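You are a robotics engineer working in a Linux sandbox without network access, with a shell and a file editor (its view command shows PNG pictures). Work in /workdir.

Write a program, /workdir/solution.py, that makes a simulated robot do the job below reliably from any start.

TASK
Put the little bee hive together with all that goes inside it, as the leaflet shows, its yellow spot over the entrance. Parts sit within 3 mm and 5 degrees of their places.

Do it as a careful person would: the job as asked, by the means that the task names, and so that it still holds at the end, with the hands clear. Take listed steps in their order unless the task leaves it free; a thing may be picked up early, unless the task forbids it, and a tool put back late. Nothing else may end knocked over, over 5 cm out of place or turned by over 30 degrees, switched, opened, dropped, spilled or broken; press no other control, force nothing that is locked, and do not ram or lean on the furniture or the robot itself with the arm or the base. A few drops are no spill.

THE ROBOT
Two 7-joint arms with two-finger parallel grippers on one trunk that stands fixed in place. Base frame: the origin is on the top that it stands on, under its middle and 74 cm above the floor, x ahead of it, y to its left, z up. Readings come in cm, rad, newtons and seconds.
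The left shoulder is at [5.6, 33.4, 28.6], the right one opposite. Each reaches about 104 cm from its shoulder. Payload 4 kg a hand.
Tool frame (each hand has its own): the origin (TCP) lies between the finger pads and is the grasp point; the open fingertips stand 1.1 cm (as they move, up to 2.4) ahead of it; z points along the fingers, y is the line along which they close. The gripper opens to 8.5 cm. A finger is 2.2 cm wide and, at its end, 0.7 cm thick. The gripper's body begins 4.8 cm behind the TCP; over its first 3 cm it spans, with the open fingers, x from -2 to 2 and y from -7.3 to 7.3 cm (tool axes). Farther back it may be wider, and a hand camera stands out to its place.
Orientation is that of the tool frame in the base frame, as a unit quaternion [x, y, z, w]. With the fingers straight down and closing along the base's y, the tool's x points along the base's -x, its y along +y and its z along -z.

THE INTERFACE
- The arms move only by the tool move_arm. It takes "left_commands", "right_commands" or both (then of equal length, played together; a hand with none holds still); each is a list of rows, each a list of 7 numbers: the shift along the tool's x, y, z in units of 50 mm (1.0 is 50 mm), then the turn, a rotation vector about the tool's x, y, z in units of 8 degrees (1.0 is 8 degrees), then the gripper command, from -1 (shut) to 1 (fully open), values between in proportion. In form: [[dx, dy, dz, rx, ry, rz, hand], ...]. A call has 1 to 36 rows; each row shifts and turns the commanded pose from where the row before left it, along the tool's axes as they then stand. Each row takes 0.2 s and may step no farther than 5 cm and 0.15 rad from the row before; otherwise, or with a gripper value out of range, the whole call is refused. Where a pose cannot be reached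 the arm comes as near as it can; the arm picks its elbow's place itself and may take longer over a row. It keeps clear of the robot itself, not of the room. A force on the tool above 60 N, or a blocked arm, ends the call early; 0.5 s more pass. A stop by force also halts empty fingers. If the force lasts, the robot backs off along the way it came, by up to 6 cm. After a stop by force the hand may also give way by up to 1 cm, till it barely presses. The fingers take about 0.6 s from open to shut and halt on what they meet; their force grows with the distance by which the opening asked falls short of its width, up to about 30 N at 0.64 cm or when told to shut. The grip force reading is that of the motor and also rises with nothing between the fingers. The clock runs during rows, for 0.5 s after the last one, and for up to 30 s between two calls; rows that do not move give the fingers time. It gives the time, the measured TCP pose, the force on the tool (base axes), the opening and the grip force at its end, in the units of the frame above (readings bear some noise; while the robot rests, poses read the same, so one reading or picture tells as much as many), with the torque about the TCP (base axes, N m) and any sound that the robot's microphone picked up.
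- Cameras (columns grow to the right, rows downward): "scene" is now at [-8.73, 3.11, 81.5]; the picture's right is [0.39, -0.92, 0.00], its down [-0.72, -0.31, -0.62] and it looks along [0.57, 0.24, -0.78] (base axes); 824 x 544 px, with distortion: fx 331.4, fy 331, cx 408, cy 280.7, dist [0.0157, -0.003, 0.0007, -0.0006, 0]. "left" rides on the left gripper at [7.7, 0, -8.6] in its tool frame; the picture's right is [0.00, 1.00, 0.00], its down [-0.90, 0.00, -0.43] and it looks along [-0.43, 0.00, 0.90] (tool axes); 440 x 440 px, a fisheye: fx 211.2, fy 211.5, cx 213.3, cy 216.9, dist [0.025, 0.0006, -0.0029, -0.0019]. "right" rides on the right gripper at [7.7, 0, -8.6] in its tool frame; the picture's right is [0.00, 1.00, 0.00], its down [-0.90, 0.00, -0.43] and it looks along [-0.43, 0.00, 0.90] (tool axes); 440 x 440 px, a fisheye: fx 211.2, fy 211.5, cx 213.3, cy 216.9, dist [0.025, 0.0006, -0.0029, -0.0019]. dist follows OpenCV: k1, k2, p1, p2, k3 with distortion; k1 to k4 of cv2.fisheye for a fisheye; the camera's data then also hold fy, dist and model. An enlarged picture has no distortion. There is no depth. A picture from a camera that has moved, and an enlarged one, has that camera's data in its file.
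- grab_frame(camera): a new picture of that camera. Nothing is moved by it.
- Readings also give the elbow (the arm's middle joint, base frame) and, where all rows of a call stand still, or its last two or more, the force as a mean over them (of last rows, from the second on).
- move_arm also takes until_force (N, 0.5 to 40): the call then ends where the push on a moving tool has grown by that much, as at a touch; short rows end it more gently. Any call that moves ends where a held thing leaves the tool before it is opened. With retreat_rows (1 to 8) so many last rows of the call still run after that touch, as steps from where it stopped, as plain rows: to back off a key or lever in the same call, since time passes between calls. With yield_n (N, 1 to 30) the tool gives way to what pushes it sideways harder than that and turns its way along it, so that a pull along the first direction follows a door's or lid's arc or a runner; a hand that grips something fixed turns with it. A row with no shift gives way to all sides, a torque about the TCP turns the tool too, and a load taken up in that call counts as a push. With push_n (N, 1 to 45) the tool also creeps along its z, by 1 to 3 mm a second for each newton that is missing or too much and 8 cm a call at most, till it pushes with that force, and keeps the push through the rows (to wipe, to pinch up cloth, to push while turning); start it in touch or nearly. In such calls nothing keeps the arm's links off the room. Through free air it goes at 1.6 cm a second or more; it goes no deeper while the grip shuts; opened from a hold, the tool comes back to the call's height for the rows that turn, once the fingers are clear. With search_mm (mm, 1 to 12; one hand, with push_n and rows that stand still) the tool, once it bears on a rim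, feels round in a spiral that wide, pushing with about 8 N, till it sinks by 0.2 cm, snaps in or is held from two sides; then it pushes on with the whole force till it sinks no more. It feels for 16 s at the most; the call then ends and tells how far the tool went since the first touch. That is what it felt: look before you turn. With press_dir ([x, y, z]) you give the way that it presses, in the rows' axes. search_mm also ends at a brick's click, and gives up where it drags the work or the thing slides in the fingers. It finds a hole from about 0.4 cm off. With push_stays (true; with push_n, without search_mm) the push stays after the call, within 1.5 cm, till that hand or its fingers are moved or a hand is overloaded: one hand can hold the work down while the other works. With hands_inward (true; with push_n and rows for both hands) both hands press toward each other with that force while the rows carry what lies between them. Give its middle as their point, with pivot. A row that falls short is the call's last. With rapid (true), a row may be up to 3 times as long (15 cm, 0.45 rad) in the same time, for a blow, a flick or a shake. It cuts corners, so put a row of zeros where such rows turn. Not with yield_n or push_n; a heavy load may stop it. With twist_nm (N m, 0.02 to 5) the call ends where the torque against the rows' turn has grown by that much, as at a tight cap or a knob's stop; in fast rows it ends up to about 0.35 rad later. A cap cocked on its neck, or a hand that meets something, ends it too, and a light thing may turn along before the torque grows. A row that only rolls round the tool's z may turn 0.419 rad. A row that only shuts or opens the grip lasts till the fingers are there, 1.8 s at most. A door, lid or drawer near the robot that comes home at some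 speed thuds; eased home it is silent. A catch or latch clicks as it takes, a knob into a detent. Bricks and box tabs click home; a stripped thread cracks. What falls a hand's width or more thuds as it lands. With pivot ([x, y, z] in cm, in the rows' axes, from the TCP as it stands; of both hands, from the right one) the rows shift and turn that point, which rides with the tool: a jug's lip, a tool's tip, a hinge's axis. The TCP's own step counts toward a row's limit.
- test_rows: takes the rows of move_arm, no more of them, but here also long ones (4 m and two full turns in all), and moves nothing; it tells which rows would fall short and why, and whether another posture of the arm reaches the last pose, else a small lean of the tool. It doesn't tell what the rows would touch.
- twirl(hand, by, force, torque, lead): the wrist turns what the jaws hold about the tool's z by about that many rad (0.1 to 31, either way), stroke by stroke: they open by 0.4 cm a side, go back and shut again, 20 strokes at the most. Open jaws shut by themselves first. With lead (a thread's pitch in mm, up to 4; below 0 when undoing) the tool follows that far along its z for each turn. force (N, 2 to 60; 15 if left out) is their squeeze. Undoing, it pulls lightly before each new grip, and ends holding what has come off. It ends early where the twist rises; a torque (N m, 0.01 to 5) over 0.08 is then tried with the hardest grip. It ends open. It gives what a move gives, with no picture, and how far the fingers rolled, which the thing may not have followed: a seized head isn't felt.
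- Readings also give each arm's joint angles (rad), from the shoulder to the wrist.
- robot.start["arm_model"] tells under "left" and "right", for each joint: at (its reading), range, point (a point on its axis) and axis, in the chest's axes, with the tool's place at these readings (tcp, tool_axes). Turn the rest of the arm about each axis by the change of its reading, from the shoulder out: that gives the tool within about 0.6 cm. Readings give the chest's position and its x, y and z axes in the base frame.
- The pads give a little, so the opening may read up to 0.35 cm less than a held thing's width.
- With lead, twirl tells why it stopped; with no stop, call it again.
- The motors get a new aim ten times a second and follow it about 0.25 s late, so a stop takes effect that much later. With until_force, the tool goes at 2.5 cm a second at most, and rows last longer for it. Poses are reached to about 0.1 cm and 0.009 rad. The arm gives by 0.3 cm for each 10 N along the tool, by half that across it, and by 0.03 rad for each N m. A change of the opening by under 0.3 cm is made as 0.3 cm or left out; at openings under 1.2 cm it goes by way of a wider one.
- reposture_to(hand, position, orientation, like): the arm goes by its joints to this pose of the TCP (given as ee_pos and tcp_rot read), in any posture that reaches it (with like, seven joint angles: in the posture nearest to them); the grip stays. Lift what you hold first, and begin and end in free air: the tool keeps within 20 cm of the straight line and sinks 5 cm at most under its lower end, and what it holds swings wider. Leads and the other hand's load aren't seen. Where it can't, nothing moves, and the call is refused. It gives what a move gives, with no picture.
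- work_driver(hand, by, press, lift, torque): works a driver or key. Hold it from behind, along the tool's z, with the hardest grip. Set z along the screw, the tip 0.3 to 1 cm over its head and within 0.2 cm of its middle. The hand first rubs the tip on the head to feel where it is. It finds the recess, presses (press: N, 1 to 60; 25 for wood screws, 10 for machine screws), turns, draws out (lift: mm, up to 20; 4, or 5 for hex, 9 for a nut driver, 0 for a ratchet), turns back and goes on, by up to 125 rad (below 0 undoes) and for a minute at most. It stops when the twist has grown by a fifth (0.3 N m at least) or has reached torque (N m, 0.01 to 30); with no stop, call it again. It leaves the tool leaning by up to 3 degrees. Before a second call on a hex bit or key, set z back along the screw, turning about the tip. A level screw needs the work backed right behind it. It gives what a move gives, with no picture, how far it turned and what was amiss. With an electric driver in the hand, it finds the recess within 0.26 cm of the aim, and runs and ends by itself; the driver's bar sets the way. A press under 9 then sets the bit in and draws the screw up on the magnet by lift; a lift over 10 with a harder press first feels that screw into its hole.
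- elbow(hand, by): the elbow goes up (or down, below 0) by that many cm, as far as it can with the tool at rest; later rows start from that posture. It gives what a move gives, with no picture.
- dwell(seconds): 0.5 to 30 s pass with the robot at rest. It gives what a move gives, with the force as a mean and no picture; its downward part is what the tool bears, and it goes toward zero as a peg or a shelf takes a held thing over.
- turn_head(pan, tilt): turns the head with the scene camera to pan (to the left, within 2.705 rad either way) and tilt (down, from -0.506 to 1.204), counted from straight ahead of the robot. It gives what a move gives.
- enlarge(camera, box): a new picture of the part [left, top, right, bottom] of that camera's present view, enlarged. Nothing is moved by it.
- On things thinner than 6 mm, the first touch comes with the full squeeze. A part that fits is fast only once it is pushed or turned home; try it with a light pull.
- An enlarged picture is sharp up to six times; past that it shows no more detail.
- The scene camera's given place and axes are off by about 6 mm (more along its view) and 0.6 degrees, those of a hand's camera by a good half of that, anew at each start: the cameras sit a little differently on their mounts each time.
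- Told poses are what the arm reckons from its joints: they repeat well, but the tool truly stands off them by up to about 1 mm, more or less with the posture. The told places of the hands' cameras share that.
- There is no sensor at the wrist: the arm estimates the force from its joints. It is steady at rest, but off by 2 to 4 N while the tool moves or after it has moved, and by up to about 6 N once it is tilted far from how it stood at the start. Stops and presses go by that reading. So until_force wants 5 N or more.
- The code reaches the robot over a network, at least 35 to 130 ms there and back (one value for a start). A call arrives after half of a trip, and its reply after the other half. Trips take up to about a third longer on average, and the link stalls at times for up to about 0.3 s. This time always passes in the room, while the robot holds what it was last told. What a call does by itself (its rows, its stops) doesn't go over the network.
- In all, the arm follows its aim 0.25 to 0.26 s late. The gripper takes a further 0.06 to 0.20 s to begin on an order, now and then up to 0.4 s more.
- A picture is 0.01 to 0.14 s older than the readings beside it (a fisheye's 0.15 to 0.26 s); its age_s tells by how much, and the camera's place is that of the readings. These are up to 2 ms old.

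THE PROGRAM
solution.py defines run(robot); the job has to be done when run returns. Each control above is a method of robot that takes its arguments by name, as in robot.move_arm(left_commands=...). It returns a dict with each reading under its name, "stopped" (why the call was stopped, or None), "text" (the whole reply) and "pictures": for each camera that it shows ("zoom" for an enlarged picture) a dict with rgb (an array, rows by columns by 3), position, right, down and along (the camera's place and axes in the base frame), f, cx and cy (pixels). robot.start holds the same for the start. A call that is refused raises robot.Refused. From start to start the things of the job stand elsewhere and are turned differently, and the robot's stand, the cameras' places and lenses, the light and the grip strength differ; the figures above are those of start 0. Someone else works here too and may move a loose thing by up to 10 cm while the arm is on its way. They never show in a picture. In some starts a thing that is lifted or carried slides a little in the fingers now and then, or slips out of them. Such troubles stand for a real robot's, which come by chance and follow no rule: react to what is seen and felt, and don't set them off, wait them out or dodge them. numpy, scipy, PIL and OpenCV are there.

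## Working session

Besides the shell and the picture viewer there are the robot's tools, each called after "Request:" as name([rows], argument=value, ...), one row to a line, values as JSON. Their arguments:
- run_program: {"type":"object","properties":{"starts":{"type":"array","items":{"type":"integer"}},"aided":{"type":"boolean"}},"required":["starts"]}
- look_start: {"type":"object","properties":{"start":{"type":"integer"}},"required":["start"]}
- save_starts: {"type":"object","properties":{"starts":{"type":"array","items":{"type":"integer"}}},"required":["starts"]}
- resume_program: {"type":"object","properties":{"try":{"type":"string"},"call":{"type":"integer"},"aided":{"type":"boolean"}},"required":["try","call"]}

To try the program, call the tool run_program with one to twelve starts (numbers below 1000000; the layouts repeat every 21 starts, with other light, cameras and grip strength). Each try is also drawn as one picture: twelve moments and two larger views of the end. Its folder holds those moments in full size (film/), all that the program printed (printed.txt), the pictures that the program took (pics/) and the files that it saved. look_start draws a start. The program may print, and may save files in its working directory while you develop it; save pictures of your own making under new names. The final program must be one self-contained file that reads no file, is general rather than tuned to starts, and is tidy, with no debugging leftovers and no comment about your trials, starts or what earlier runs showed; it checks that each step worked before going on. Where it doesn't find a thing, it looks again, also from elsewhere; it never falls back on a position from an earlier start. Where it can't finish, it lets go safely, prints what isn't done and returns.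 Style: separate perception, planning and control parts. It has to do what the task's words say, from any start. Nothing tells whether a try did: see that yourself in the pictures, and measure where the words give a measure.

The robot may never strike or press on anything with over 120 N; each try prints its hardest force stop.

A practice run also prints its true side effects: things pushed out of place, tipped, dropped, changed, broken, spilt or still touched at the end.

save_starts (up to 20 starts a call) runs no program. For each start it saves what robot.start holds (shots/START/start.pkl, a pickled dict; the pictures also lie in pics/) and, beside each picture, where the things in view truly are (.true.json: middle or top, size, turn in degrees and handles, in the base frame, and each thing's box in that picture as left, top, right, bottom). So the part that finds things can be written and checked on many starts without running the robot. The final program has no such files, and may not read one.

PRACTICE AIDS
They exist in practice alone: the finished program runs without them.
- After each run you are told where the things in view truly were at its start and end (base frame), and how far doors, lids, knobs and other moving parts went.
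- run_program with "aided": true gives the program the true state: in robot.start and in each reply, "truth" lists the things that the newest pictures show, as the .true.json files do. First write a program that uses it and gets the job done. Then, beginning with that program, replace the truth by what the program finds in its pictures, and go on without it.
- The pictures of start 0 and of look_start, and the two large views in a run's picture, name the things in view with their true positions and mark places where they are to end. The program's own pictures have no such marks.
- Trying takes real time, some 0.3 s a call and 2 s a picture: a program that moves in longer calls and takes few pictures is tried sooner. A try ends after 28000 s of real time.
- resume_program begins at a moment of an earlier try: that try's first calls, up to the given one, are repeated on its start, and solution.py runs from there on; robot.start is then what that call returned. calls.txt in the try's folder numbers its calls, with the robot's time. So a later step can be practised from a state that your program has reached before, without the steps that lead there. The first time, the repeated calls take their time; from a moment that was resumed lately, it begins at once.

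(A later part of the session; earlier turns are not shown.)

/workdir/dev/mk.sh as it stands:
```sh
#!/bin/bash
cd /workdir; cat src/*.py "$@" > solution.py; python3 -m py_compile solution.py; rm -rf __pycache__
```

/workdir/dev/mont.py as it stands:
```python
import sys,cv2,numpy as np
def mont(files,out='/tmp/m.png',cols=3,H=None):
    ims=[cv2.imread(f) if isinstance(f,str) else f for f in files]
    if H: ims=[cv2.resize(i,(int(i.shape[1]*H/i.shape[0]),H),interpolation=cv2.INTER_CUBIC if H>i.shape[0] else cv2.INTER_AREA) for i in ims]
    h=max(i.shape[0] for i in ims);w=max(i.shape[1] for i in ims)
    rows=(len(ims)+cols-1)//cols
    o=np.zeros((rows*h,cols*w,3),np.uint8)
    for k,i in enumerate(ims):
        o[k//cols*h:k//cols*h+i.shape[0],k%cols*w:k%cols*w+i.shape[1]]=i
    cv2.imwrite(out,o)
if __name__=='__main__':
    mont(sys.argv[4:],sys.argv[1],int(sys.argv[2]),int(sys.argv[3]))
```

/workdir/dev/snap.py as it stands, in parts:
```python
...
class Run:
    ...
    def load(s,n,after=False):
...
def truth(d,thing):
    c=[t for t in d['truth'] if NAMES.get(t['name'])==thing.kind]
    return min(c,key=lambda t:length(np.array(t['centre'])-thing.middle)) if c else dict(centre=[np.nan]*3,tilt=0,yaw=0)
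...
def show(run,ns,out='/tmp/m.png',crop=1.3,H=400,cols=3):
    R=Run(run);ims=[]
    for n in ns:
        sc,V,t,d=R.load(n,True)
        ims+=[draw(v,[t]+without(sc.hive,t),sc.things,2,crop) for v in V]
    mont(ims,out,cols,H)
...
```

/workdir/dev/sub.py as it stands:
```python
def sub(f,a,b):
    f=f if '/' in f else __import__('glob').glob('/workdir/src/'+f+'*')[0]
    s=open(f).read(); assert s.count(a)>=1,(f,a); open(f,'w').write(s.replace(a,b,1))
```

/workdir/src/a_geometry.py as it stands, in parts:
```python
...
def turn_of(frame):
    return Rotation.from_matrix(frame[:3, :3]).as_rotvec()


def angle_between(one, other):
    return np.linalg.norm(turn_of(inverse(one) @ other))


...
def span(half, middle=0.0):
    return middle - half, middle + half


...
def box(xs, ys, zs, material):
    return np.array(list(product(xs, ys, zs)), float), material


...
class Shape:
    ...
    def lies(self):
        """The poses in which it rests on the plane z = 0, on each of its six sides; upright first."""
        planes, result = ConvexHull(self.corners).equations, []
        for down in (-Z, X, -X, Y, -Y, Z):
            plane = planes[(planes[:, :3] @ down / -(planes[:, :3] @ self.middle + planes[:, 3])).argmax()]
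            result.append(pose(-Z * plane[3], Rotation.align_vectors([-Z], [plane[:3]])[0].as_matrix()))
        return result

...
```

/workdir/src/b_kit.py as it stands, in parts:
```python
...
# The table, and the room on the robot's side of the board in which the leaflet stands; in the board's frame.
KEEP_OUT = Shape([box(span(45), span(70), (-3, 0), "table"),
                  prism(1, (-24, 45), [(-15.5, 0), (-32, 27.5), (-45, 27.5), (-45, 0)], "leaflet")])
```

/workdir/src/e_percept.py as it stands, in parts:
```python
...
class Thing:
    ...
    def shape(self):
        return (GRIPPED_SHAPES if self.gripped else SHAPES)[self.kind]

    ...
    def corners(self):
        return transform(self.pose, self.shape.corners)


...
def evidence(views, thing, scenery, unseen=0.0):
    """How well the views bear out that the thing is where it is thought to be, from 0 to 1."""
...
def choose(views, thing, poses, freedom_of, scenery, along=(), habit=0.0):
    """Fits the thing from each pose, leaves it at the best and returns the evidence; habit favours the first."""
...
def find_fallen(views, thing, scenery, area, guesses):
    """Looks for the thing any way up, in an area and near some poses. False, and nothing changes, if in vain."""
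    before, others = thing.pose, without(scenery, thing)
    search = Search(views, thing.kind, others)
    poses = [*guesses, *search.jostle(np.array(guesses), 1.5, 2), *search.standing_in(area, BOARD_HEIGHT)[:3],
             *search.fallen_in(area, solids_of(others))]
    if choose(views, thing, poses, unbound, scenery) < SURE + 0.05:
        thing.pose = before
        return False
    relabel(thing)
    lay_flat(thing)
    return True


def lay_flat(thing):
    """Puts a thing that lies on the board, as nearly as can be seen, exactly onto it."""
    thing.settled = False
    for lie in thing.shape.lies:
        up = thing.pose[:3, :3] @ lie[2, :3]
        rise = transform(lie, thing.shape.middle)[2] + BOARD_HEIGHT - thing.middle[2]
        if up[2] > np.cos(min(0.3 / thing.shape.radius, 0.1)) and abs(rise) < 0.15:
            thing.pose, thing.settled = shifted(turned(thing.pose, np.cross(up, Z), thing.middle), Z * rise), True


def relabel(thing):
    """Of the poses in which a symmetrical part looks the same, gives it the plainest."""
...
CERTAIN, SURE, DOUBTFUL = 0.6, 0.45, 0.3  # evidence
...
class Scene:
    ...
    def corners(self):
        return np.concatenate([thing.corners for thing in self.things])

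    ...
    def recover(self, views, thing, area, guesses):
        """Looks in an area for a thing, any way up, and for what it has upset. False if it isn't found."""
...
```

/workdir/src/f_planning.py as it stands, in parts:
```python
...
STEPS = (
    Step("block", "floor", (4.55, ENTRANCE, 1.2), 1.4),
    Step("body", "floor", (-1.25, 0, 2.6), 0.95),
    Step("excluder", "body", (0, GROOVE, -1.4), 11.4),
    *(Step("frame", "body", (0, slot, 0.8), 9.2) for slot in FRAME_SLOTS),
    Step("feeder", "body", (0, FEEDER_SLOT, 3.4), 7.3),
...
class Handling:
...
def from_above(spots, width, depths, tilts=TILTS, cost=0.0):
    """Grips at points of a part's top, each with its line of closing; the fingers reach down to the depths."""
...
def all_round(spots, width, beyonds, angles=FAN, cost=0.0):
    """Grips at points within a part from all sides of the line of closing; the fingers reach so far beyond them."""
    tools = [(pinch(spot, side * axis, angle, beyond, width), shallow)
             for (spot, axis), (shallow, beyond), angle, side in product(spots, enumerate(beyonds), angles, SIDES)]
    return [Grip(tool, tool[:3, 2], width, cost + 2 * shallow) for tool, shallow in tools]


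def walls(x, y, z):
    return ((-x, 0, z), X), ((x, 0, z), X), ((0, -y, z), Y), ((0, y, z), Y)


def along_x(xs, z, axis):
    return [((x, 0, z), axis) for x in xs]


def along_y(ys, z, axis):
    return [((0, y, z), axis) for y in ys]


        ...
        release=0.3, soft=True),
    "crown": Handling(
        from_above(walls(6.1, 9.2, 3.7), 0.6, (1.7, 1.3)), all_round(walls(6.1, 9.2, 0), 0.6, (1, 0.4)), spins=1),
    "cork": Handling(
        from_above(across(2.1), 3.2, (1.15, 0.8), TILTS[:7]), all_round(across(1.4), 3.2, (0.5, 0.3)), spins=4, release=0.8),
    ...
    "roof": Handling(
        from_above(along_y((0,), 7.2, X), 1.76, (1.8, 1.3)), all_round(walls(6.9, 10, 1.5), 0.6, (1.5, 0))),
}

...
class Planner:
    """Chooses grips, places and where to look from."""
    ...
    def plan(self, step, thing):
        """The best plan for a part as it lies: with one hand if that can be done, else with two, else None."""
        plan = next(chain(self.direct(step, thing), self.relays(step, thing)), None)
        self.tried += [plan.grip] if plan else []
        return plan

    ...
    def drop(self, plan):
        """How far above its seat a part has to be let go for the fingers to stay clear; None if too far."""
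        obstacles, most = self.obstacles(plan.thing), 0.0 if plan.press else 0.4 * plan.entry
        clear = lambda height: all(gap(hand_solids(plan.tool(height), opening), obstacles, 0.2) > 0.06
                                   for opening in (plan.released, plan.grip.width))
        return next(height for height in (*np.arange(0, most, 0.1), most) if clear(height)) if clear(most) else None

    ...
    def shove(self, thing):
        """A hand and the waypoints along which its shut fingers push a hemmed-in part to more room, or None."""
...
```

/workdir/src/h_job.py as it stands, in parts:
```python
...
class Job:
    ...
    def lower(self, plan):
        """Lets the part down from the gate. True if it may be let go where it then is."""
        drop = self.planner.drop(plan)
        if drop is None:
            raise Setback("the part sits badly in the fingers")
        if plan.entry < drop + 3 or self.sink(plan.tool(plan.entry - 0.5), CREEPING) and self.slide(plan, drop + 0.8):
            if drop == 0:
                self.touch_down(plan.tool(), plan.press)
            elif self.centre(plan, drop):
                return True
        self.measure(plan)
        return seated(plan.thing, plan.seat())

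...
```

View /tmp/m.png

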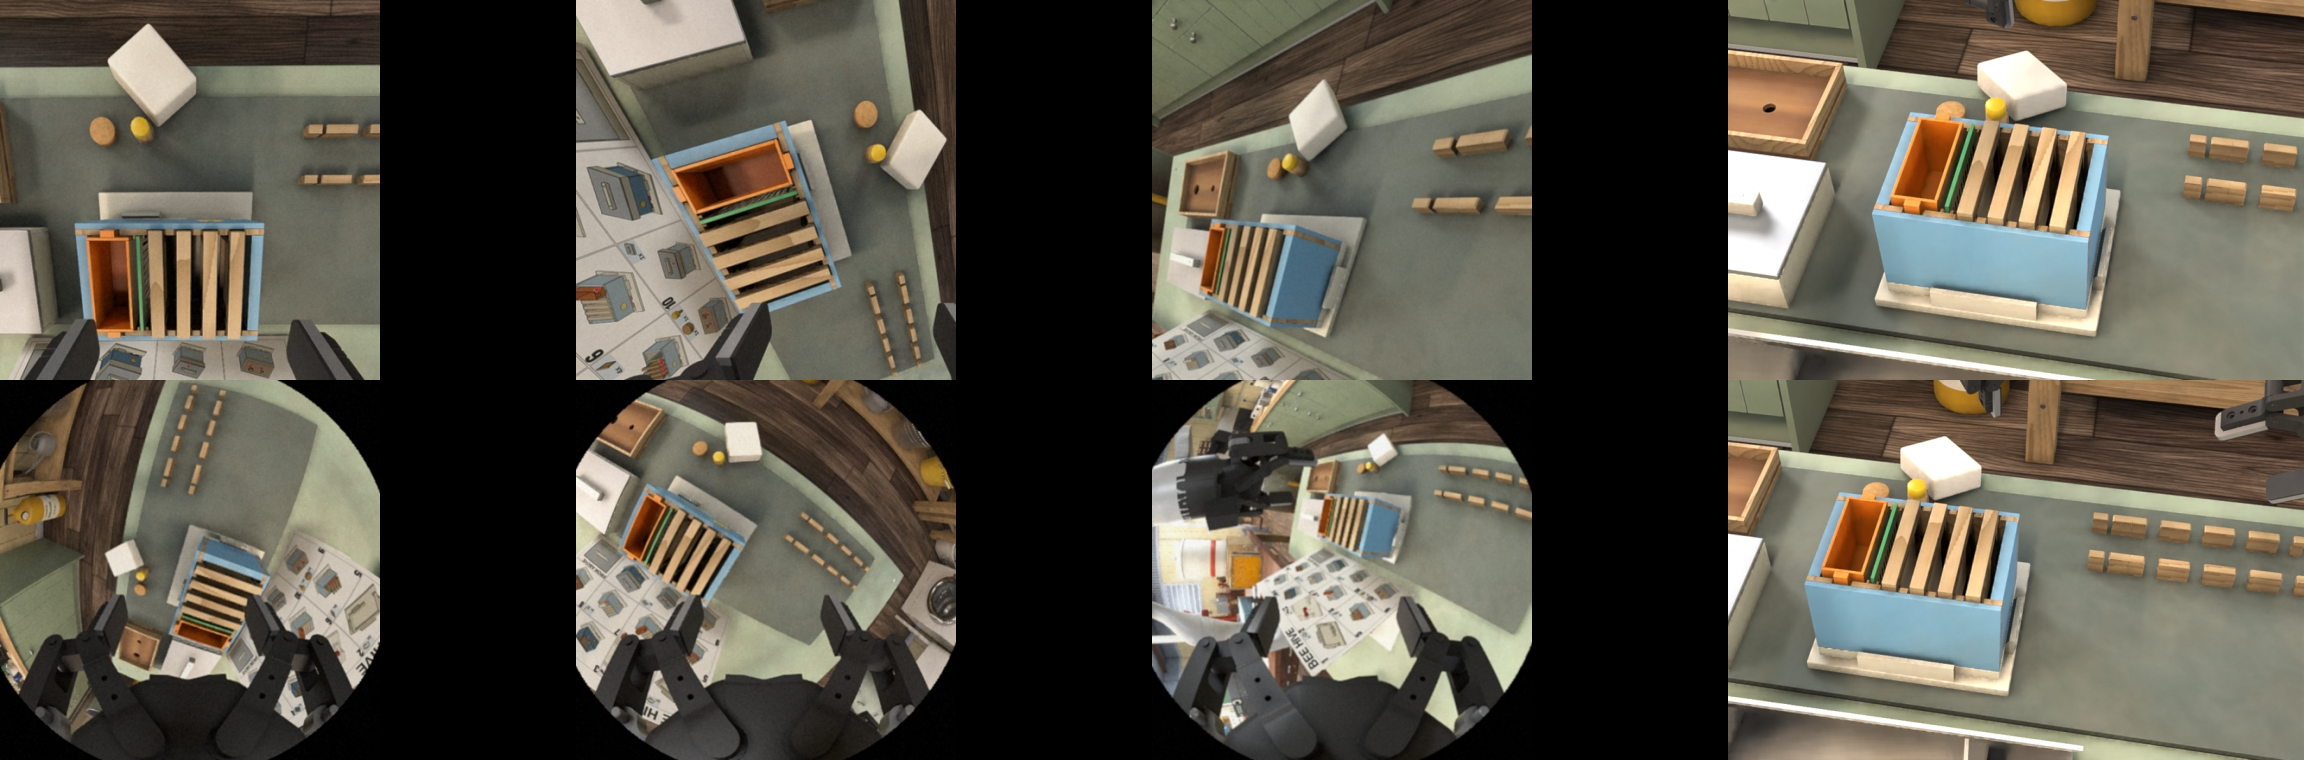

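```bash
cd /workdir; cat > /tmp/ed6.py <<'EOF'
exec(open('/workdir/dev/sub.py').read())
sub('b','''box(span(45), span(70), (-3, 0), "table")''','''box((-45, 18), span(70), (-3, 0), "table")''')
sub('e','''            thing.pose = before
            return as_it_was > SURE
        relabel(thing)
        return True''','''            thing.pose = before
            return as_it_was > SURE
        return True''')
sub('e','''    if choose(views, thing, poses, unbound, scenery) < SURE + 0.05:''','''    if thing.kind == "body":  # it looks nearly the same upside down, and is never carried high enough to turn over
        poses = [start for start in poses if angle_between(start, before) < 2]
    if choose(views, thing, poses, unbound, scenery) < SURE + 0.05:''')
sub('e','''    for lie in thing.shape.lies:
        up =''','''    for lie in thing.shape.lies[1 if thing.kind == "plug" else 0:]:  # a plug stands only in its socket
        up =''')
sub('f','''0.0 if plan.press else 0.4 * plan.entry''','''0.2 if plan.press else 0.4 * plan.entry''')
sub('h','''            if drop == 0:''','''            if drop == 0 or plan.press:''')
sub('f','''    "crown": Handling(
        from_above(walls(6.1, 9.2, 3.7), 0.6, (1.7, 1.3)), all_round(walls(6.1, 9.2, 0), 0.6, (1, 0.4)), spins=1),''',
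'''    "crown": Handling(
        from_above(walls(6.1, 9.2, 3.7), 0.6, (1.7, 1.3)),
        all_round(walls(6.1, 9.2, 0), 0.6, (1, 0.4)) + all_round(over_walls(6.1, 9.2, 1.85), 3.7, (1.2,)), spins=1),''')
sub('f','''        from_above(along_y((0,), 7.2, X), 1.76, (1.8, 1.3)), all_round(walls(6.9, 10, 1.5), 0.6, (1.5, 0))),''',
'''        from_above(along_y((0,), 7.2, X), 1.76, (1.8, 1.3)),
        all_round(walls(6.9, 10, 1.5), 0.6, (1.5, 0)) + all_round(over_walls(6.9, 10, 2.58), 5.17, (1.2,))),''')
sub('f','''def along_x(xs, z, axis):''','''def over_walls(x, y, z):
    return [(spot, Z) for spot, _ in walls(x, y, z)]


def along_x(xs, z, axis):''')
EOF
cat > /tmp/fd.py <<'EOF'
exec(open('/workdir/dev/snap.py').read().split("if __name__")[0])
for run,n in (('023_start1107',87),('023_start1107',88),('023_start1109',17)):
    R=Run(run);sc,V,t,d=R.load(n);r=sc.recover(V,t,*d['args']);print(r,t.middle,np.degrees(turn_of(t.pose)),t.corners[:,2].min(),truth(d,t)['centre'],evidence(V,t,sc.things),flush=True)
    if r and n==88: P=Planner(sc);t0=time.time();p=P.plan(STEPS[8],t);print(p and (p.hand,p.taker is not None),time.time()-t0, not p and P.shove(t))
R=Run('023_start1108')
for n in (97,98,99,100):
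    sc,V,t,d=R.load(n,True);P=Planner(sc);t0=time.time();p=P.plan(STEPS[9],t);print(n,p and (p.hand,p.taker is not None,p.grip.width),time.time()-t0,flush=True)
EOF
python3 /tmp/ed6.py;OMP_NUM_THREADS=1 python3 /tmp/fd.py
```

```text
True [75.77 20.48  2.12] [ -52.33  111.6  -102.47] -0.6051132416583274 [75.7, 20.5, 2.1] 0.9681093962787963
True [75.77 20.54  2.22] [-80.77 -21.96  41.18] -0.5023589480464075 [75.7, 20.5, 2.1] 0.9655265555101065
('left', True) 1.449126958847046 False
True [51.98 13.13  8.53] [-0.02  0.01  0.26] 3.530658519878588 [52.0, 13.1, 8.5] 0.8192889239590162
97 ('left', True, 3.7) 0.9060311317443848
98 ('left', True, 3.7) 0.6287693977355957
99 ('left', True, 3.7) 0.5800731182098389
100 ('left', True, 3.7) 0.8258213996887207
```

```bash
cd /workdir; for d in runs/0*; do awk -v d=${d#runs/} '/=====/{k=$3} /grasped/{g=$1} /left the tool/{if($0!~/injected/){printf "%s %s dt %.1f ", d,k,$1-g; p=1}} /recover/{if(p){print $4,$6,$7,$8,$9,$10,$11,$12,$13; p=0}}' $d/log.txt 2>/dev/null; done | cut -c1-150; awk '$1>255 && $1<295' runs/023_start1108/log.txt | cut -c1-220;  awk '$1>300 && $1<330' runs/023_start1106/log.txt | cut -c1-220
```

```text
014_start4 excluder dt 3.1 True [66.82 -1.17 6.95] [-0. 0. -0.5] moved [
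022_start17 fondant dt 3.1 True [67.96 0.56 4.3 ] [-0. 0. -1.5] moved
023_start1104 frame dt 3.1 True [66.47 -6.12 5.95] [-0. 0. 0.4] moved [-0.12
023_start1105 fondant dt 4.4 True [67.21 5.89 4.3 ] [ 0. 0. -179.5]
023_start1105 plug dt 18.3 True [66.58 31.49 1.87] [-10.3 87.6 10.6] moved [-2.34
023_start1106 frame dt 4.4 True [64.33 -2.23 8.32] [0. 0.1 0.1] moved [
023_start1107 frame dt 3.2 True [ 66.32 -10.98 5.95] [-0. -0. 0.6] moved
 266.3   #25 refresh cpu 0.1 [0.85 0.82 0.74 0.89 0.74 0.71 0.73 0.67 0.82 0.84 0.74 0.64 0.95 0.74 0.76 0.93]
 266.3   #26 confirm True excluder [71.82 -6.16  6.95] [ 0.   0.  -0.2] moved [ 0.35 -0.11 -0.  ] ev 0.77 [0.74, 0.78]  true [71.5, -6.0, 7.0] y90.0 t0 err [ 0.32 -0.16 -0.05] cpu 0.6
 271.6    feel True [-0.    0.01  0.04] F [-3.7 -1.4 -0.5]
 271.6   #27 confirm True excluder [70.88 -6.15  6.95] [ 0.   0.  -0.5] moved [-0.94  0.01  0.  ] ev 0.82 [0.85, 0.79]  true [71.5, -6.0, 7.0] y90.0 t0 err [-0.62 -0.15 -0.05] cpu 0.7
 271.6 !! Setback grasp the part is not between the fingers
 271.6  > back_off
 274.8  > search
 290.2   #28 recover True excluder [71.43 -6.16  6.95] [-0.  0. -0.] moved [ 0.56 -0.   -0.  ] ev 0.67 [0.83, 0.56, 0.57, 0.79]  true [71.5, -6.0, 7.0] y90.0 t0 err [-0.07 -0.16 -0.05] cpu 15.4
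 290.2 !! found excluder [71.43 -6.16  6.95] [-0.  0. -0.] rr [-0.07 -0.16 -0.05]
 290.2  plan right [ -0. -15.  -0.] [  0. -15.   0.] w 0.4 open 2.4
 290.2  > pick
 302.0    feel True [-0.1  -0.01  0.01] F [2.2 0.8 1.1]
 302.0   #34 confirm True frame [66.54 -6.05  5.95] [-0.  -0.   0.1] moved [-0.01 -0.02  0.  ] ev 0.83 [0.96, 0.81]  true [66.5, -6.0, 6.0] y90.0 t0 err [ 0.04 -0.05 -0.05] cpu 0.6
 303.8  grasped 1.4 39.7 F [2.3 0.7 0.9]
 303.8  > carry
 305.2    feel True [ 0.05  0.   -0.01] F [-0.2  1.1 -1.4]
 308.2    stop: stopped in row 13 (right hand): the held thing left the tool; the commanded pose is now th [[1.1, 1.0, 1.1]]
 308.2 !! heard: thud
 308.2 !! Setback go the part slipped out
 308.2  > back_off
 310.5  > search
 326.5   #35 recover True frame [64.33 -2.23  8.32] [0.  0.1 0.1] moved [ 2.26 -3.97  2.25] ev 0.88 [0.9, 0.98, 0.82, 0.85]  true [64.3, -2.2, 8.4] y90.0 t0 err [ 0.03 -0.03 -0.08] cpu 12.7
 326.5 !! found frame [64.33 -2.23  8.32] [0.  0.1 0.1] rr [ 0.03 -0.03 -0.08]
 326.5  plan right [  0. -23.   0.] [ -0. -23.  -0.] w 1.4 open 3.4
 326.5  > pick
```

```bash
cd /workdir; OMP_NUM_THREADS=1 python3 - <<'EOF'
exec(open('/workdir/dev/snap.py').read().split("if __name__")[0])
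show('023_start1108',[26,27],cols=4,H=480)
EOF
```

```text
(no output)
```

View /tmp/m.png

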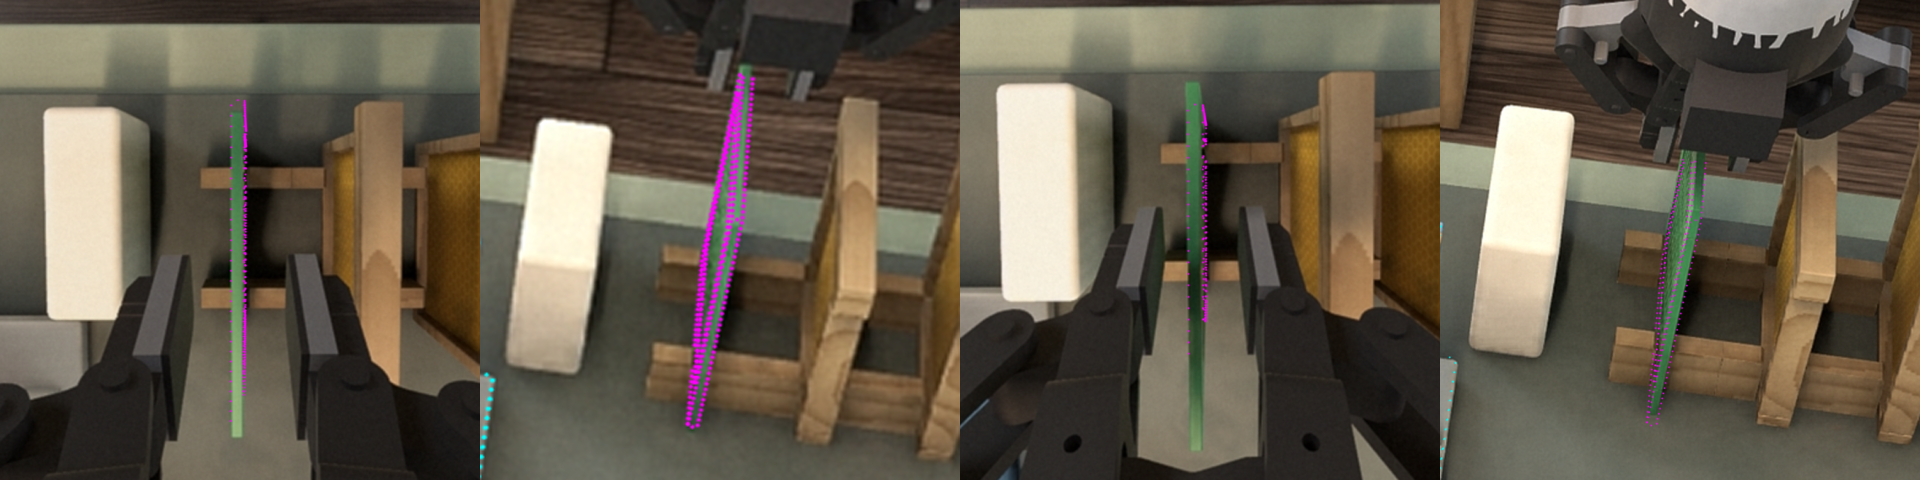

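```bash
cd /workdir; python3 dev/lint.py | grep -v unknown; dev/mk.sh dev/tail.py
```

```text
undefined []
unused []
unused attrs []
long lines [] lines 2120
```

Request:
run_program(starts=[21,22,23,24,25,26,27,28], aided=true)

```text
start 21: the program ran to its end; ended at 626 s after 116 calls; force stops 0; side effects: none; picture: runs/024_start21/film.png
truly, at the start (base frame, cm): entrance block middle [74.5, 8.5, 1.6], turned 90.0 degrees; hive body middle [54.5, -14.0, 5.9], turned 90.0 degrees; wax frame middle [71.5, -26.0, 6.0], turned 90.0 degrees; wax frame middle [71.5, -21.0, 6.0], turned 90.0 degrees; wax frame middle [71.5, -16.0, 6.0], turned 90.0 degrees; wax frame middle [71.5, -11.0, 6.0], turned 90.0 degrees; queen excluder middle [71.5, -6.0, 7.0], turned 90.0 degrees; frame feeder middle [72.0, 29.0, 4.7], turned 90.0 degrees; fondant block middle [73.0, 0.5, 4.3], turned 90.0 degrees; crown board middle [72.0, 45.0, 2.8], turned 90.0 degrees; queen cell plug middle [74.5, 17.0, 3.0], turned 90.0 degrees; feed hole cork middle [74.5, 22.2, 2.0], turned 90.0 degrees; hive roof middle [55.0, 42.0, 4.5], turned 90.0 degrees; hive leaflet middle [34.7, 21.7, 13.3], turned 90.0 degrees; jar of marmalade middle [14.0, 60.0, 17.0], turned -10.0 degrees; hive floor middle [58.3, 13.0, 2.7], turned 90.0 degrees
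truly, at the end (base frame, cm): entrance block middle [68.3, 6.3, 1.6], turned 91.0 degrees; hive body middle [54.5, -14.0, 5.9], turned 90.0 degrees; wax frame middle [71.5, -26.0, 6.0], turned 90.0 degrees; wax frame middle [71.5, -21.0, 6.0], turned 90.0 degrees; wax frame middle [71.5, -16.0, 6.0], turned 90.0 degrees; wax frame middle [71.5, -11.0, 6.0], turned 90.0 degrees; queen excluder middle [71.5, -6.0, 7.0], turned 90.0 degrees; frame feeder middle [72.0, 29.0, 4.7], turned 90.0 degrees; fondant block middle [73.0, 0.5, 4.3], turned 90.0 degrees; crown board middle [72.0, 45.0, 2.8], turned 90.0 degrees; queen cell plug middle [74.5, 17.0, 3.0], turned 90.0 degrees; feed hole cork middle [74.5, 22.2, 2.0], turned 90.0 degrees; hive roof middle [55.0, 42.0, 4.5], turned 90.0 degrees; hive leaflet middle [34.7, 21.7, 13.3], turned 90.0 degrees; hive floor middle [58.3, 13.0, 2.7], turned 90.0 degrees; hive board middle [63.0, 13.0, 1.8], turned 90.0 degrees
Stopped: the block could not be brought to its seat.
Not in place: block, body, excluder, frame, frame, frame, frame, feeder, fondant, crown, cork, plug, roof.
t 626 pics 62 cpu 399
83 no plan
83 shove block ('left', array([68.7 , 19.59,  3.81]), array([68.7 , 14.99,  3.81]))
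119 found block [68.18 10.41  1.6 ] [   0.    -0.  -179.8] rr [-0.02 -0.09  0.  ]
119 no plan
119 shove block ('left', array([68.69, 15.42,  3.81]), array([68.69, 10.82,  3.81]))
174 found block [68.26  6.22  1.6 ] [-0.  -0.   0.7] rr [-0.04 -0.08  0.  ]
174 no plan
174 shove block None
214 found block [68.25  6.21  1.6 ] [-0. -0.  1.] rr [-0.05 -0.09  0.  ]
214 no plan
214 shove block None
248 found block [68.24  6.21  1.6 ] [-0.  -0.   0.7] rr [-0.06 -0.09  0.  ]

start 22: the program ran to its end; ended at 645 s after 397 calls; force stops 0; side effects: none; picture: runs/024_start22/film.png
truly, at the start (base frame, cm): entrance block middle [74.5, 8.5, 1.6], turned 90.0 degrees; hive body middle [54.5, -14.0, 5.9], turned 90.0 degrees; wax frame middle [71.5, -26.0, 6.0], turned 90.0 degrees; wax frame middle [71.5, -21.0, 6.0], turned 90.0 degrees; wax frame middle [71.5, -16.0, 6.0], turned 90.0 degrees; wax frame middle [71.5, -11.0, 6.0], turned 90.0 degrees; queen excluder middle [71.5, -6.0, 7.0], turned 90.0 degrees; frame feeder middle [72.0, 29.0, 4.7], turned 90.0 degrees; fondant block middle [73.0, 0.5, 4.3], turned 90.0 degrees; crown board middle [72.0, 45.0, 2.8], turned 90.0 degrees; queen cell plug middle [74.5, 17.0, 3.0], turned 90.0 degrees; feed hole cork middle [74.5, 22.2, 2.0], turned 90.0 degrees; hive roof middle [55.0, 42.0, 4.5], turned 90.0 degrees; hive leaflet middle [35.5, 22.3, 13.3], turned 91.0 degrees; hive floor middle [58.2, 13.0, 2.7], turned 90.0 degrees; hive board middle [63.0, 13.0, 1.8], turned 90.0 degrees
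truly, at the end (base frame, cm): hive body middle [57.0, 12.9, 8.5], turned 90.0 degrees; hive roof middle [56.9, 13.0, 16.3], turned 90.0 degrees; hive leaflet middle [35.5, 22.3, 13.3], turned 91.0 degrees; hive floor middle [58.3, 13.0, 2.7], turned 90.0 degrees; hive board middle [63.0, 13.0, 1.8], turned 90.0 degrees
The hive is together.
t 645 pics 216 cpu 187

start 23: the program ran to its end; ended at 638 s after 420 calls; force stops 0; side effects: none; picture: runs/024_start23/film.png
truly, at the start (base frame, cm): entrance block middle [69.5, 13.5, 1.6], turned 90.0 degrees; hive body middle [49.5, -9.0, 5.9], turned 90.0 degrees; wax frame middle [66.5, -21.0, 6.0], turned 90.0 degrees; wax frame middle [66.5, -16.0, 6.0], turned 90.0 degrees; wax frame middle [66.5, -11.0, 6.0], turned 90.0 degrees; wax frame middle [66.5, -6.0, 6.0], turned 90.0 degrees; queen excluder middle [66.5, -1.0, 7.0], turned 90.0 degrees; frame feeder middle [67.0, 34.0, 4.7], turned 90.0 degrees; fondant block middle [68.0, 5.5, 4.3], turned 90.0 degrees; crown board middle [67.0, 50.0, 2.8], turned 90.0 degrees; queen cell plug middle [69.5, 22.0, 3.0], turned 90.0 degrees; feed hole cork middle [69.5, 27.2, 2.0], turned 90.0 degrees; hive roof middle [50.0, 47.0, 4.5], turned 90.0 degrees; hive leaflet middle [28.2, 25.1, 13.3], turned 93.0 degrees; hive floor middle [53.2, 18.0, 2.7], turned 90.0 degrees; hive board middle [58.0, 18.0, 1.8], turned 90.0 degrees
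truly, at the end (base frame, cm): hive body middle [52.0, 18.0, 8.5], turned 90.0 degrees; hive roof middle [52.0, 18.0, 16.3], turned 89.0 degrees; hive leaflet middle [28.2, 25.1, 13.3], turned 93.0 degrees; hive floor middle [53.3, 18.0, 2.7], turned 90.0 degrees; hive board middle [58.0, 18.0, 1.8], turned 90.0 degrees
The hive is together.
t 638 pics 228 cpu 195
479 lower failed crown [ 0.04 -0.58  0.68] tilt 2.2 turn 0.2

start 24: the program ran to its end; ended at 633 s after 417 calls; force stops 0; side effects: none; picture: runs/024_start24/film.png
truly, at the start (base frame, cm): entrance block middle [69.5, 13.5, 1.6], turned 90.0 degrees; hive body middle [49.5, -9.0, 5.9], turned 90.0 degrees; wax frame middle [66.5, -21.0, 6.0], turned 90.0 degrees; wax frame middle [66.5, -16.0, 6.0], turned 90.0 degrees; wax frame middle [66.5, -11.0, 6.0], turned 90.0 degrees; wax frame middle [66.5, -6.0, 6.0], turned 90.0 degrees; queen excluder middle [66.5, -1.0, 7.0], turned 90.0 degrees; frame feeder middle [67.0, 34.0, 4.7], turned 90.0 degrees; fondant block middle [68.0, 5.5, 4.3], turned 90.0 degrees; crown board middle [67.0, 50.0, 2.8], turned 90.0 degrees; queen cell plug middle [69.5, 22.0, 3.0], turned 90.0 degrees; feed hole cork middle [69.5, 27.2, 2.0], turned 90.0 degrees; hive roof middle [50.0, 47.0, 4.5], turned 90.0 degrees; hive leaflet middle [28.0, 21.8, 13.3], turned 86.0 degrees; hive floor middle [53.3, 18.0, 2.7], turned 90.0 degrees; hive board middle [58.0, 18.0, 1.8], turned 90.0 degrees
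truly, at the end (base frame, cm): hive body middle [52.0, 18.0, 8.5], turned 90.0 degrees; hive roof middle [52.1, 18.1, 16.3], turned 90.0 degrees; hive leaflet middle [28.0, 21.8, 13.3], turned 86.0 degrees; hive floor middle [53.3, 18.0, 2.7], turned 90.0 degrees; hive board middle [58.0, 18.0, 1.8], turned 90.0 degrees
The hive is together.
t 633 pics 222 cpu 191
189 lower failed excluder [ 0.07  0.08 11.36] tilt 0.6 turn 0.2

start 25: the program ran to its end; ended at 794 s after 459 calls; force stops 0; side effects: none; picture: runs/024_start25/film.png
truly, at the start (base frame, cm): entrance block middle [69.5, 13.5, 1.6], turned 90.0 degrees; hive body middle [49.5, -9.0, 5.9], turned 90.0 degrees; wax frame middle [66.5, -21.0, 6.0], turned 90.0 degrees; wax frame middle [66.5, -16.0, 6.0], turned 90.0 degrees; wax frame middle [66.5, -11.0, 6.0], turned 90.0 degrees; wax frame middle [66.5, -6.0, 6.0], turned 90.0 degrees; queen excluder middle [66.5, -1.0, 7.0], turned 90.0 degrees; frame feeder middle [67.0, 34.0, 4.7], turned 90.0 degrees; fondant block middle [68.0, 5.5, 4.3], turned 90.0 degrees; crown board middle [67.0, 50.0, 2.8], turned 90.0 degrees; queen cell plug middle [69.5, 22.0, 3.0], turned 90.0 degrees; feed hole cork middle [69.5, 27.2, 2.0], turned 90.0 degrees; hive roof middle [50.0, 47.0, 4.5], turned 90.0 degrees; hive leaflet middle [28.9, 24.6, 13.3], turned 85.0 degrees; hive floor middle [53.3, 18.0, 2.7], turned 90.0 degrees; hive board middle [58.0, 18.0, 1.8], turned 90.0 degrees
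truly, at the end (base frame, cm): hive body middle [52.1, 18.1, 8.5], turned 90.0 degrees; hive roof middle [52.1, 18.1, 16.3], turned 90.0 degrees; hive leaflet middle [28.9, 24.6, 13.3], turned 85.0 degrees; hive floor middle [53.3, 18.0, 2.7], turned 90.0 degrees; hive board middle [58.0, 18.0, 1.8], turned 90.0 degrees
The hive is together.
t 794 pics 244 cpu 266
185 found excluder [66.45 -1.04  6.95] [-0. -0. -0.] rr [-0.05 -0.04 -0.05]
448 found feeder [67.06 34.07  4.65] [  -0.    0. -180.] rr [-0.04  0.07 -0.05]
688 found roof [50.01 47.07  4.5 ] [  -0.     0.  -179.7] 0 err [0.01 0.07 0.  ]
727 found plug [52.09 15.18 14.66] [-2.2  0.9  0. ] rr [-0.11 -0.02 -0.04]

start 26: the program ran to its end; ended at 1075 s after 310 calls; force stops 0; side effects: none; picture: runs/024_start26/film.png
truly, at the start (base frame, cm): entrance block middle [69.5, 8.5, 1.6], turned 90.0 degrees; hive body middle [49.5, -14.0, 5.9], turned 90.0 degrees; wax frame middle [66.5, -26.0, 6.0], turned 90.0 degrees; wax frame middle [66.5, -21.0, 6.0], turned 90.0 degrees; wax frame middle [66.5, -16.0, 6.0], turned 90.0 degrees; wax frame middle [66.5, -11.0, 6.0], turned 90.0 degrees; queen excluder middle [66.5, -6.0, 7.0], turned 90.0 degrees; frame feeder middle [67.0, 29.0, 4.7], turned 90.0 degrees; fondant block middle [68.0, 0.5, 4.3], turned 90.0 degrees; crown board middle [67.0, 45.0, 2.8], turned 90.0 degrees; queen cell plug middle [69.5, 17.0, 3.0], turned 90.0 degrees; feed hole cork middle [69.5, 22.2, 2.0], turned 90.0 degrees; hive roof middle [50.0, 42.0, 4.5], turned 90.0 degrees; hive leaflet middle [29.5, 23.2, 13.3], turned 95.0 degrees; hive floor middle [53.3, 13.0, 2.7], turned 90.0 degrees; hive board middle [58.0, 13.0, 1.8], turned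 90.0 degrees
truly, at the end (base frame, cm): entrance block middle [57.8, 8.5, 2.8], turned 90.0 degrees; hive body middle [52.0, 13.0, 8.5], turned 90.0 degrees; wax frame middle [66.5, -26.0, 6.0], turned 90.0 degrees; wax frame middle [66.5, -21.0, 6.0], turned 90.0 degrees; wax frame middle [66.5, -16.0, 6.0], turned 90.0 degrees; wax frame middle [65.8, -12.7, 5.9], turned 90.0 degrees; queen excluder middle [52.0, 16.1, 8.2], turned 90.0 degrees; frame feeder middle [67.0, 29.0, 4.7], turned 90.0 degrees; fondant block middle [68.0, 0.5, 4.3], turned 90.0 degrees; crown board middle [67.0, 45.0, 2.8], turned 90.0 degrees; queen cell plug middle [69.5, 17.0, 3.0], turned 90.0 degrees; feed hole cork middle [69.5, 22.2, 2.0], turned 90.0 degrees; hive roof middle [50.0, 42.0, 4.5], turned 90.0 degrees; hive leaflet middle [29.5, 23.2, 13.3], turned 95.0 degrees; hive floor middle [53.3, 13.0, 2.7], turned 90.0 degrees; hive board middle [58.0, 13.0, 1.8], turned 90.0 degrees
Stopped: the frame could not be brought to its seat.
Not in place: frame, frame, frame, frame, feeder, fondant, crown, cork, plug, roof.
t 1075 pics 155 cpu 487
185 found excluder [65.61 -3.81  6.34] [  0.3  91.  155.3] rr [-0.19 -0.01 -0.06]
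185 no plan
185 shove excluder ('left', array([58.26, -3.81,  6.1 ]), array([62.86, -3.81,  6.1 ]))
249 found excluder [69.1  -5.12  5.84] [ 10.1  92.4 149.2] rr [-0.2  -0.02 -0.06]
249 no plan
249 shove excluder ('right', array([75.75, -5.12,  7.6 ]), array([62.15, -5.12,  7.6 ]))
304 found excluder [64.21 -4.64  6.1 ] [  26.4  -87.6 -141.9] rr [-0.19 -0.04 -0.1 ]
304 no plan
304 shove excluder ('left', array([55.05, -4.64,  5.43]), array([59.65, -4.64,  5.43]))
364 found excluder [65.79 -5.43  5.72] [   9.5  -92.6 -149.5] rr [-0.21 -0.03 -0.08]
364 no plan
364 shove excluder ('left', array([58.46, -5.43,  7.23]), array([63.06, -5.43,  7.23]))

start 27: the program ran to its end; ended at 696 s after 417 calls; force stops 0; side effects: none; picture: runs/024_start27/film.png
truly, at the start (base frame, cm): entrance block middle [69.5, 13.5, 1.6], turned 90.0 degrees; hive body middle [49.5, -9.0, 5.9], turned 90.0 degrees; wax frame middle [66.5, -21.0, 6.0], turned 90.0 degrees; wax frame middle [66.5, -16.0, 6.0], turned 90.0 degrees; wax frame middle [66.5, -11.0, 6.0], turned 90.0 degrees; wax frame middle [66.5, -6.0, 6.0], turned 90.0 degrees; queen excluder middle [66.5, -1.0, 7.0], turned 90.0 degrees; frame feeder middle [67.0, 34.0, 4.7], turned 90.0 degrees; fondant block middle [68.0, 5.5, 4.3], turned 90.0 degrees; crown board middle [67.0, 50.0, 2.8], turned 90.0 degrees; queen cell plug middle [69.5, 22.0, 3.0], turned 90.0 degrees; feed hole cork middle [69.5, 27.2, 2.0], turned 90.0 degrees; hive roof middle [50.0, 47.0, 4.5], turned 90.0 degrees; hive leaflet middle [28.5, 23.7, 13.3], turned 84.0 degrees; hive floor middle [53.3, 18.0, 2.7], turned 90.0 degrees; hive board middle [58.0, 18.0, 1.8], turned 90.0 degrees
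truly, at the end (base frame, cm): hive body middle [52.0, 18.1, 8.5], turned 90.0 degrees; hive roof middle [52.0, 18.0, 16.3], turned 90.0 degrees; hive leaflet middle [28.5, 23.7, 13.3], turned 84.0 degrees; hive floor middle [53.3, 18.0, 2.7], turned 90.0 degrees; hive board middle [58.0, 18.0, 1.8], turned 90.0 degrees
The hive is together.
t 696 pics 222 cpu 211
472 unseated fondant [-0.03 -0.28  0.02] tilt 0.6 turn 0.5
472 no plan
607 Setback pick the part is not where it was
624 found roof [56.93 43.62  4.5 ] [-0.   0.   1.3] rr [-0.07  0.02  0.  ]

start 28: the program ran to its end; ended at 633 s after 402 calls; force stops 0; side effects: none; picture: runs/024_start28/film.png
truly, at the start (base frame, cm): entrance block middle [69.5, 13.5, 1.6], turned 90.0 degrees; hive body middle [49.5, -9.0, 5.9], turned 90.0 degrees; wax frame middle [66.5, -21.0, 6.0], turned 90.0 degrees; wax frame middle [66.5, -16.0, 6.0], turned 90.0 degrees; wax frame middle [66.5, -11.0, 6.0], turned 90.0 degrees; wax frame middle [66.5, -6.0, 6.0], turned 90.0 degrees; queen excluder middle [66.5, -1.0, 7.0], turned 90.0 degrees; frame feeder middle [67.0, 34.0, 4.7], turned 90.0 degrees; fondant block middle [68.0, 5.5, 4.3], turned 90.0 degrees; crown board middle [67.0, 50.0, 2.8], turned 90.0 degrees; queen cell plug middle [69.5, 22.0, 3.0], turned 90.0 degrees; feed hole cork middle [69.5, 27.2, 2.0], turned 90.0 degrees; hive roof middle [50.0, 47.0, 4.5], turned 90.0 degrees; hive leaflet middle [29.7, 23.4, 13.3], turned 94.0 degrees; hive floor middle [53.3, 18.0, 2.7], turned 90.0 degrees; hive board middle [58.0, 18.0, 1.8], turned 90.0 degrees
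truly, at the end (base frame, cm): hive body middle [52.0, 17.9, 8.5], turned 90.0 degrees; hive roof middle [52.0, 17.9, 16.3], turned 90.0 degrees; hive leaflet middle [29.7, 23.4, 13.3], turned 94.0 degrees; hive floor middle [53.3, 18.0, 2.7], turned 90.0 degrees; hive board middle [58.0, 18.0, 1.8], turned 90.0 degrees
The hive is together.
t 633 pics 216 cpu 188
455 unseated fondant [0.21 0.16 0.09] tilt 1.3 turn 0.1
455 no plan
```

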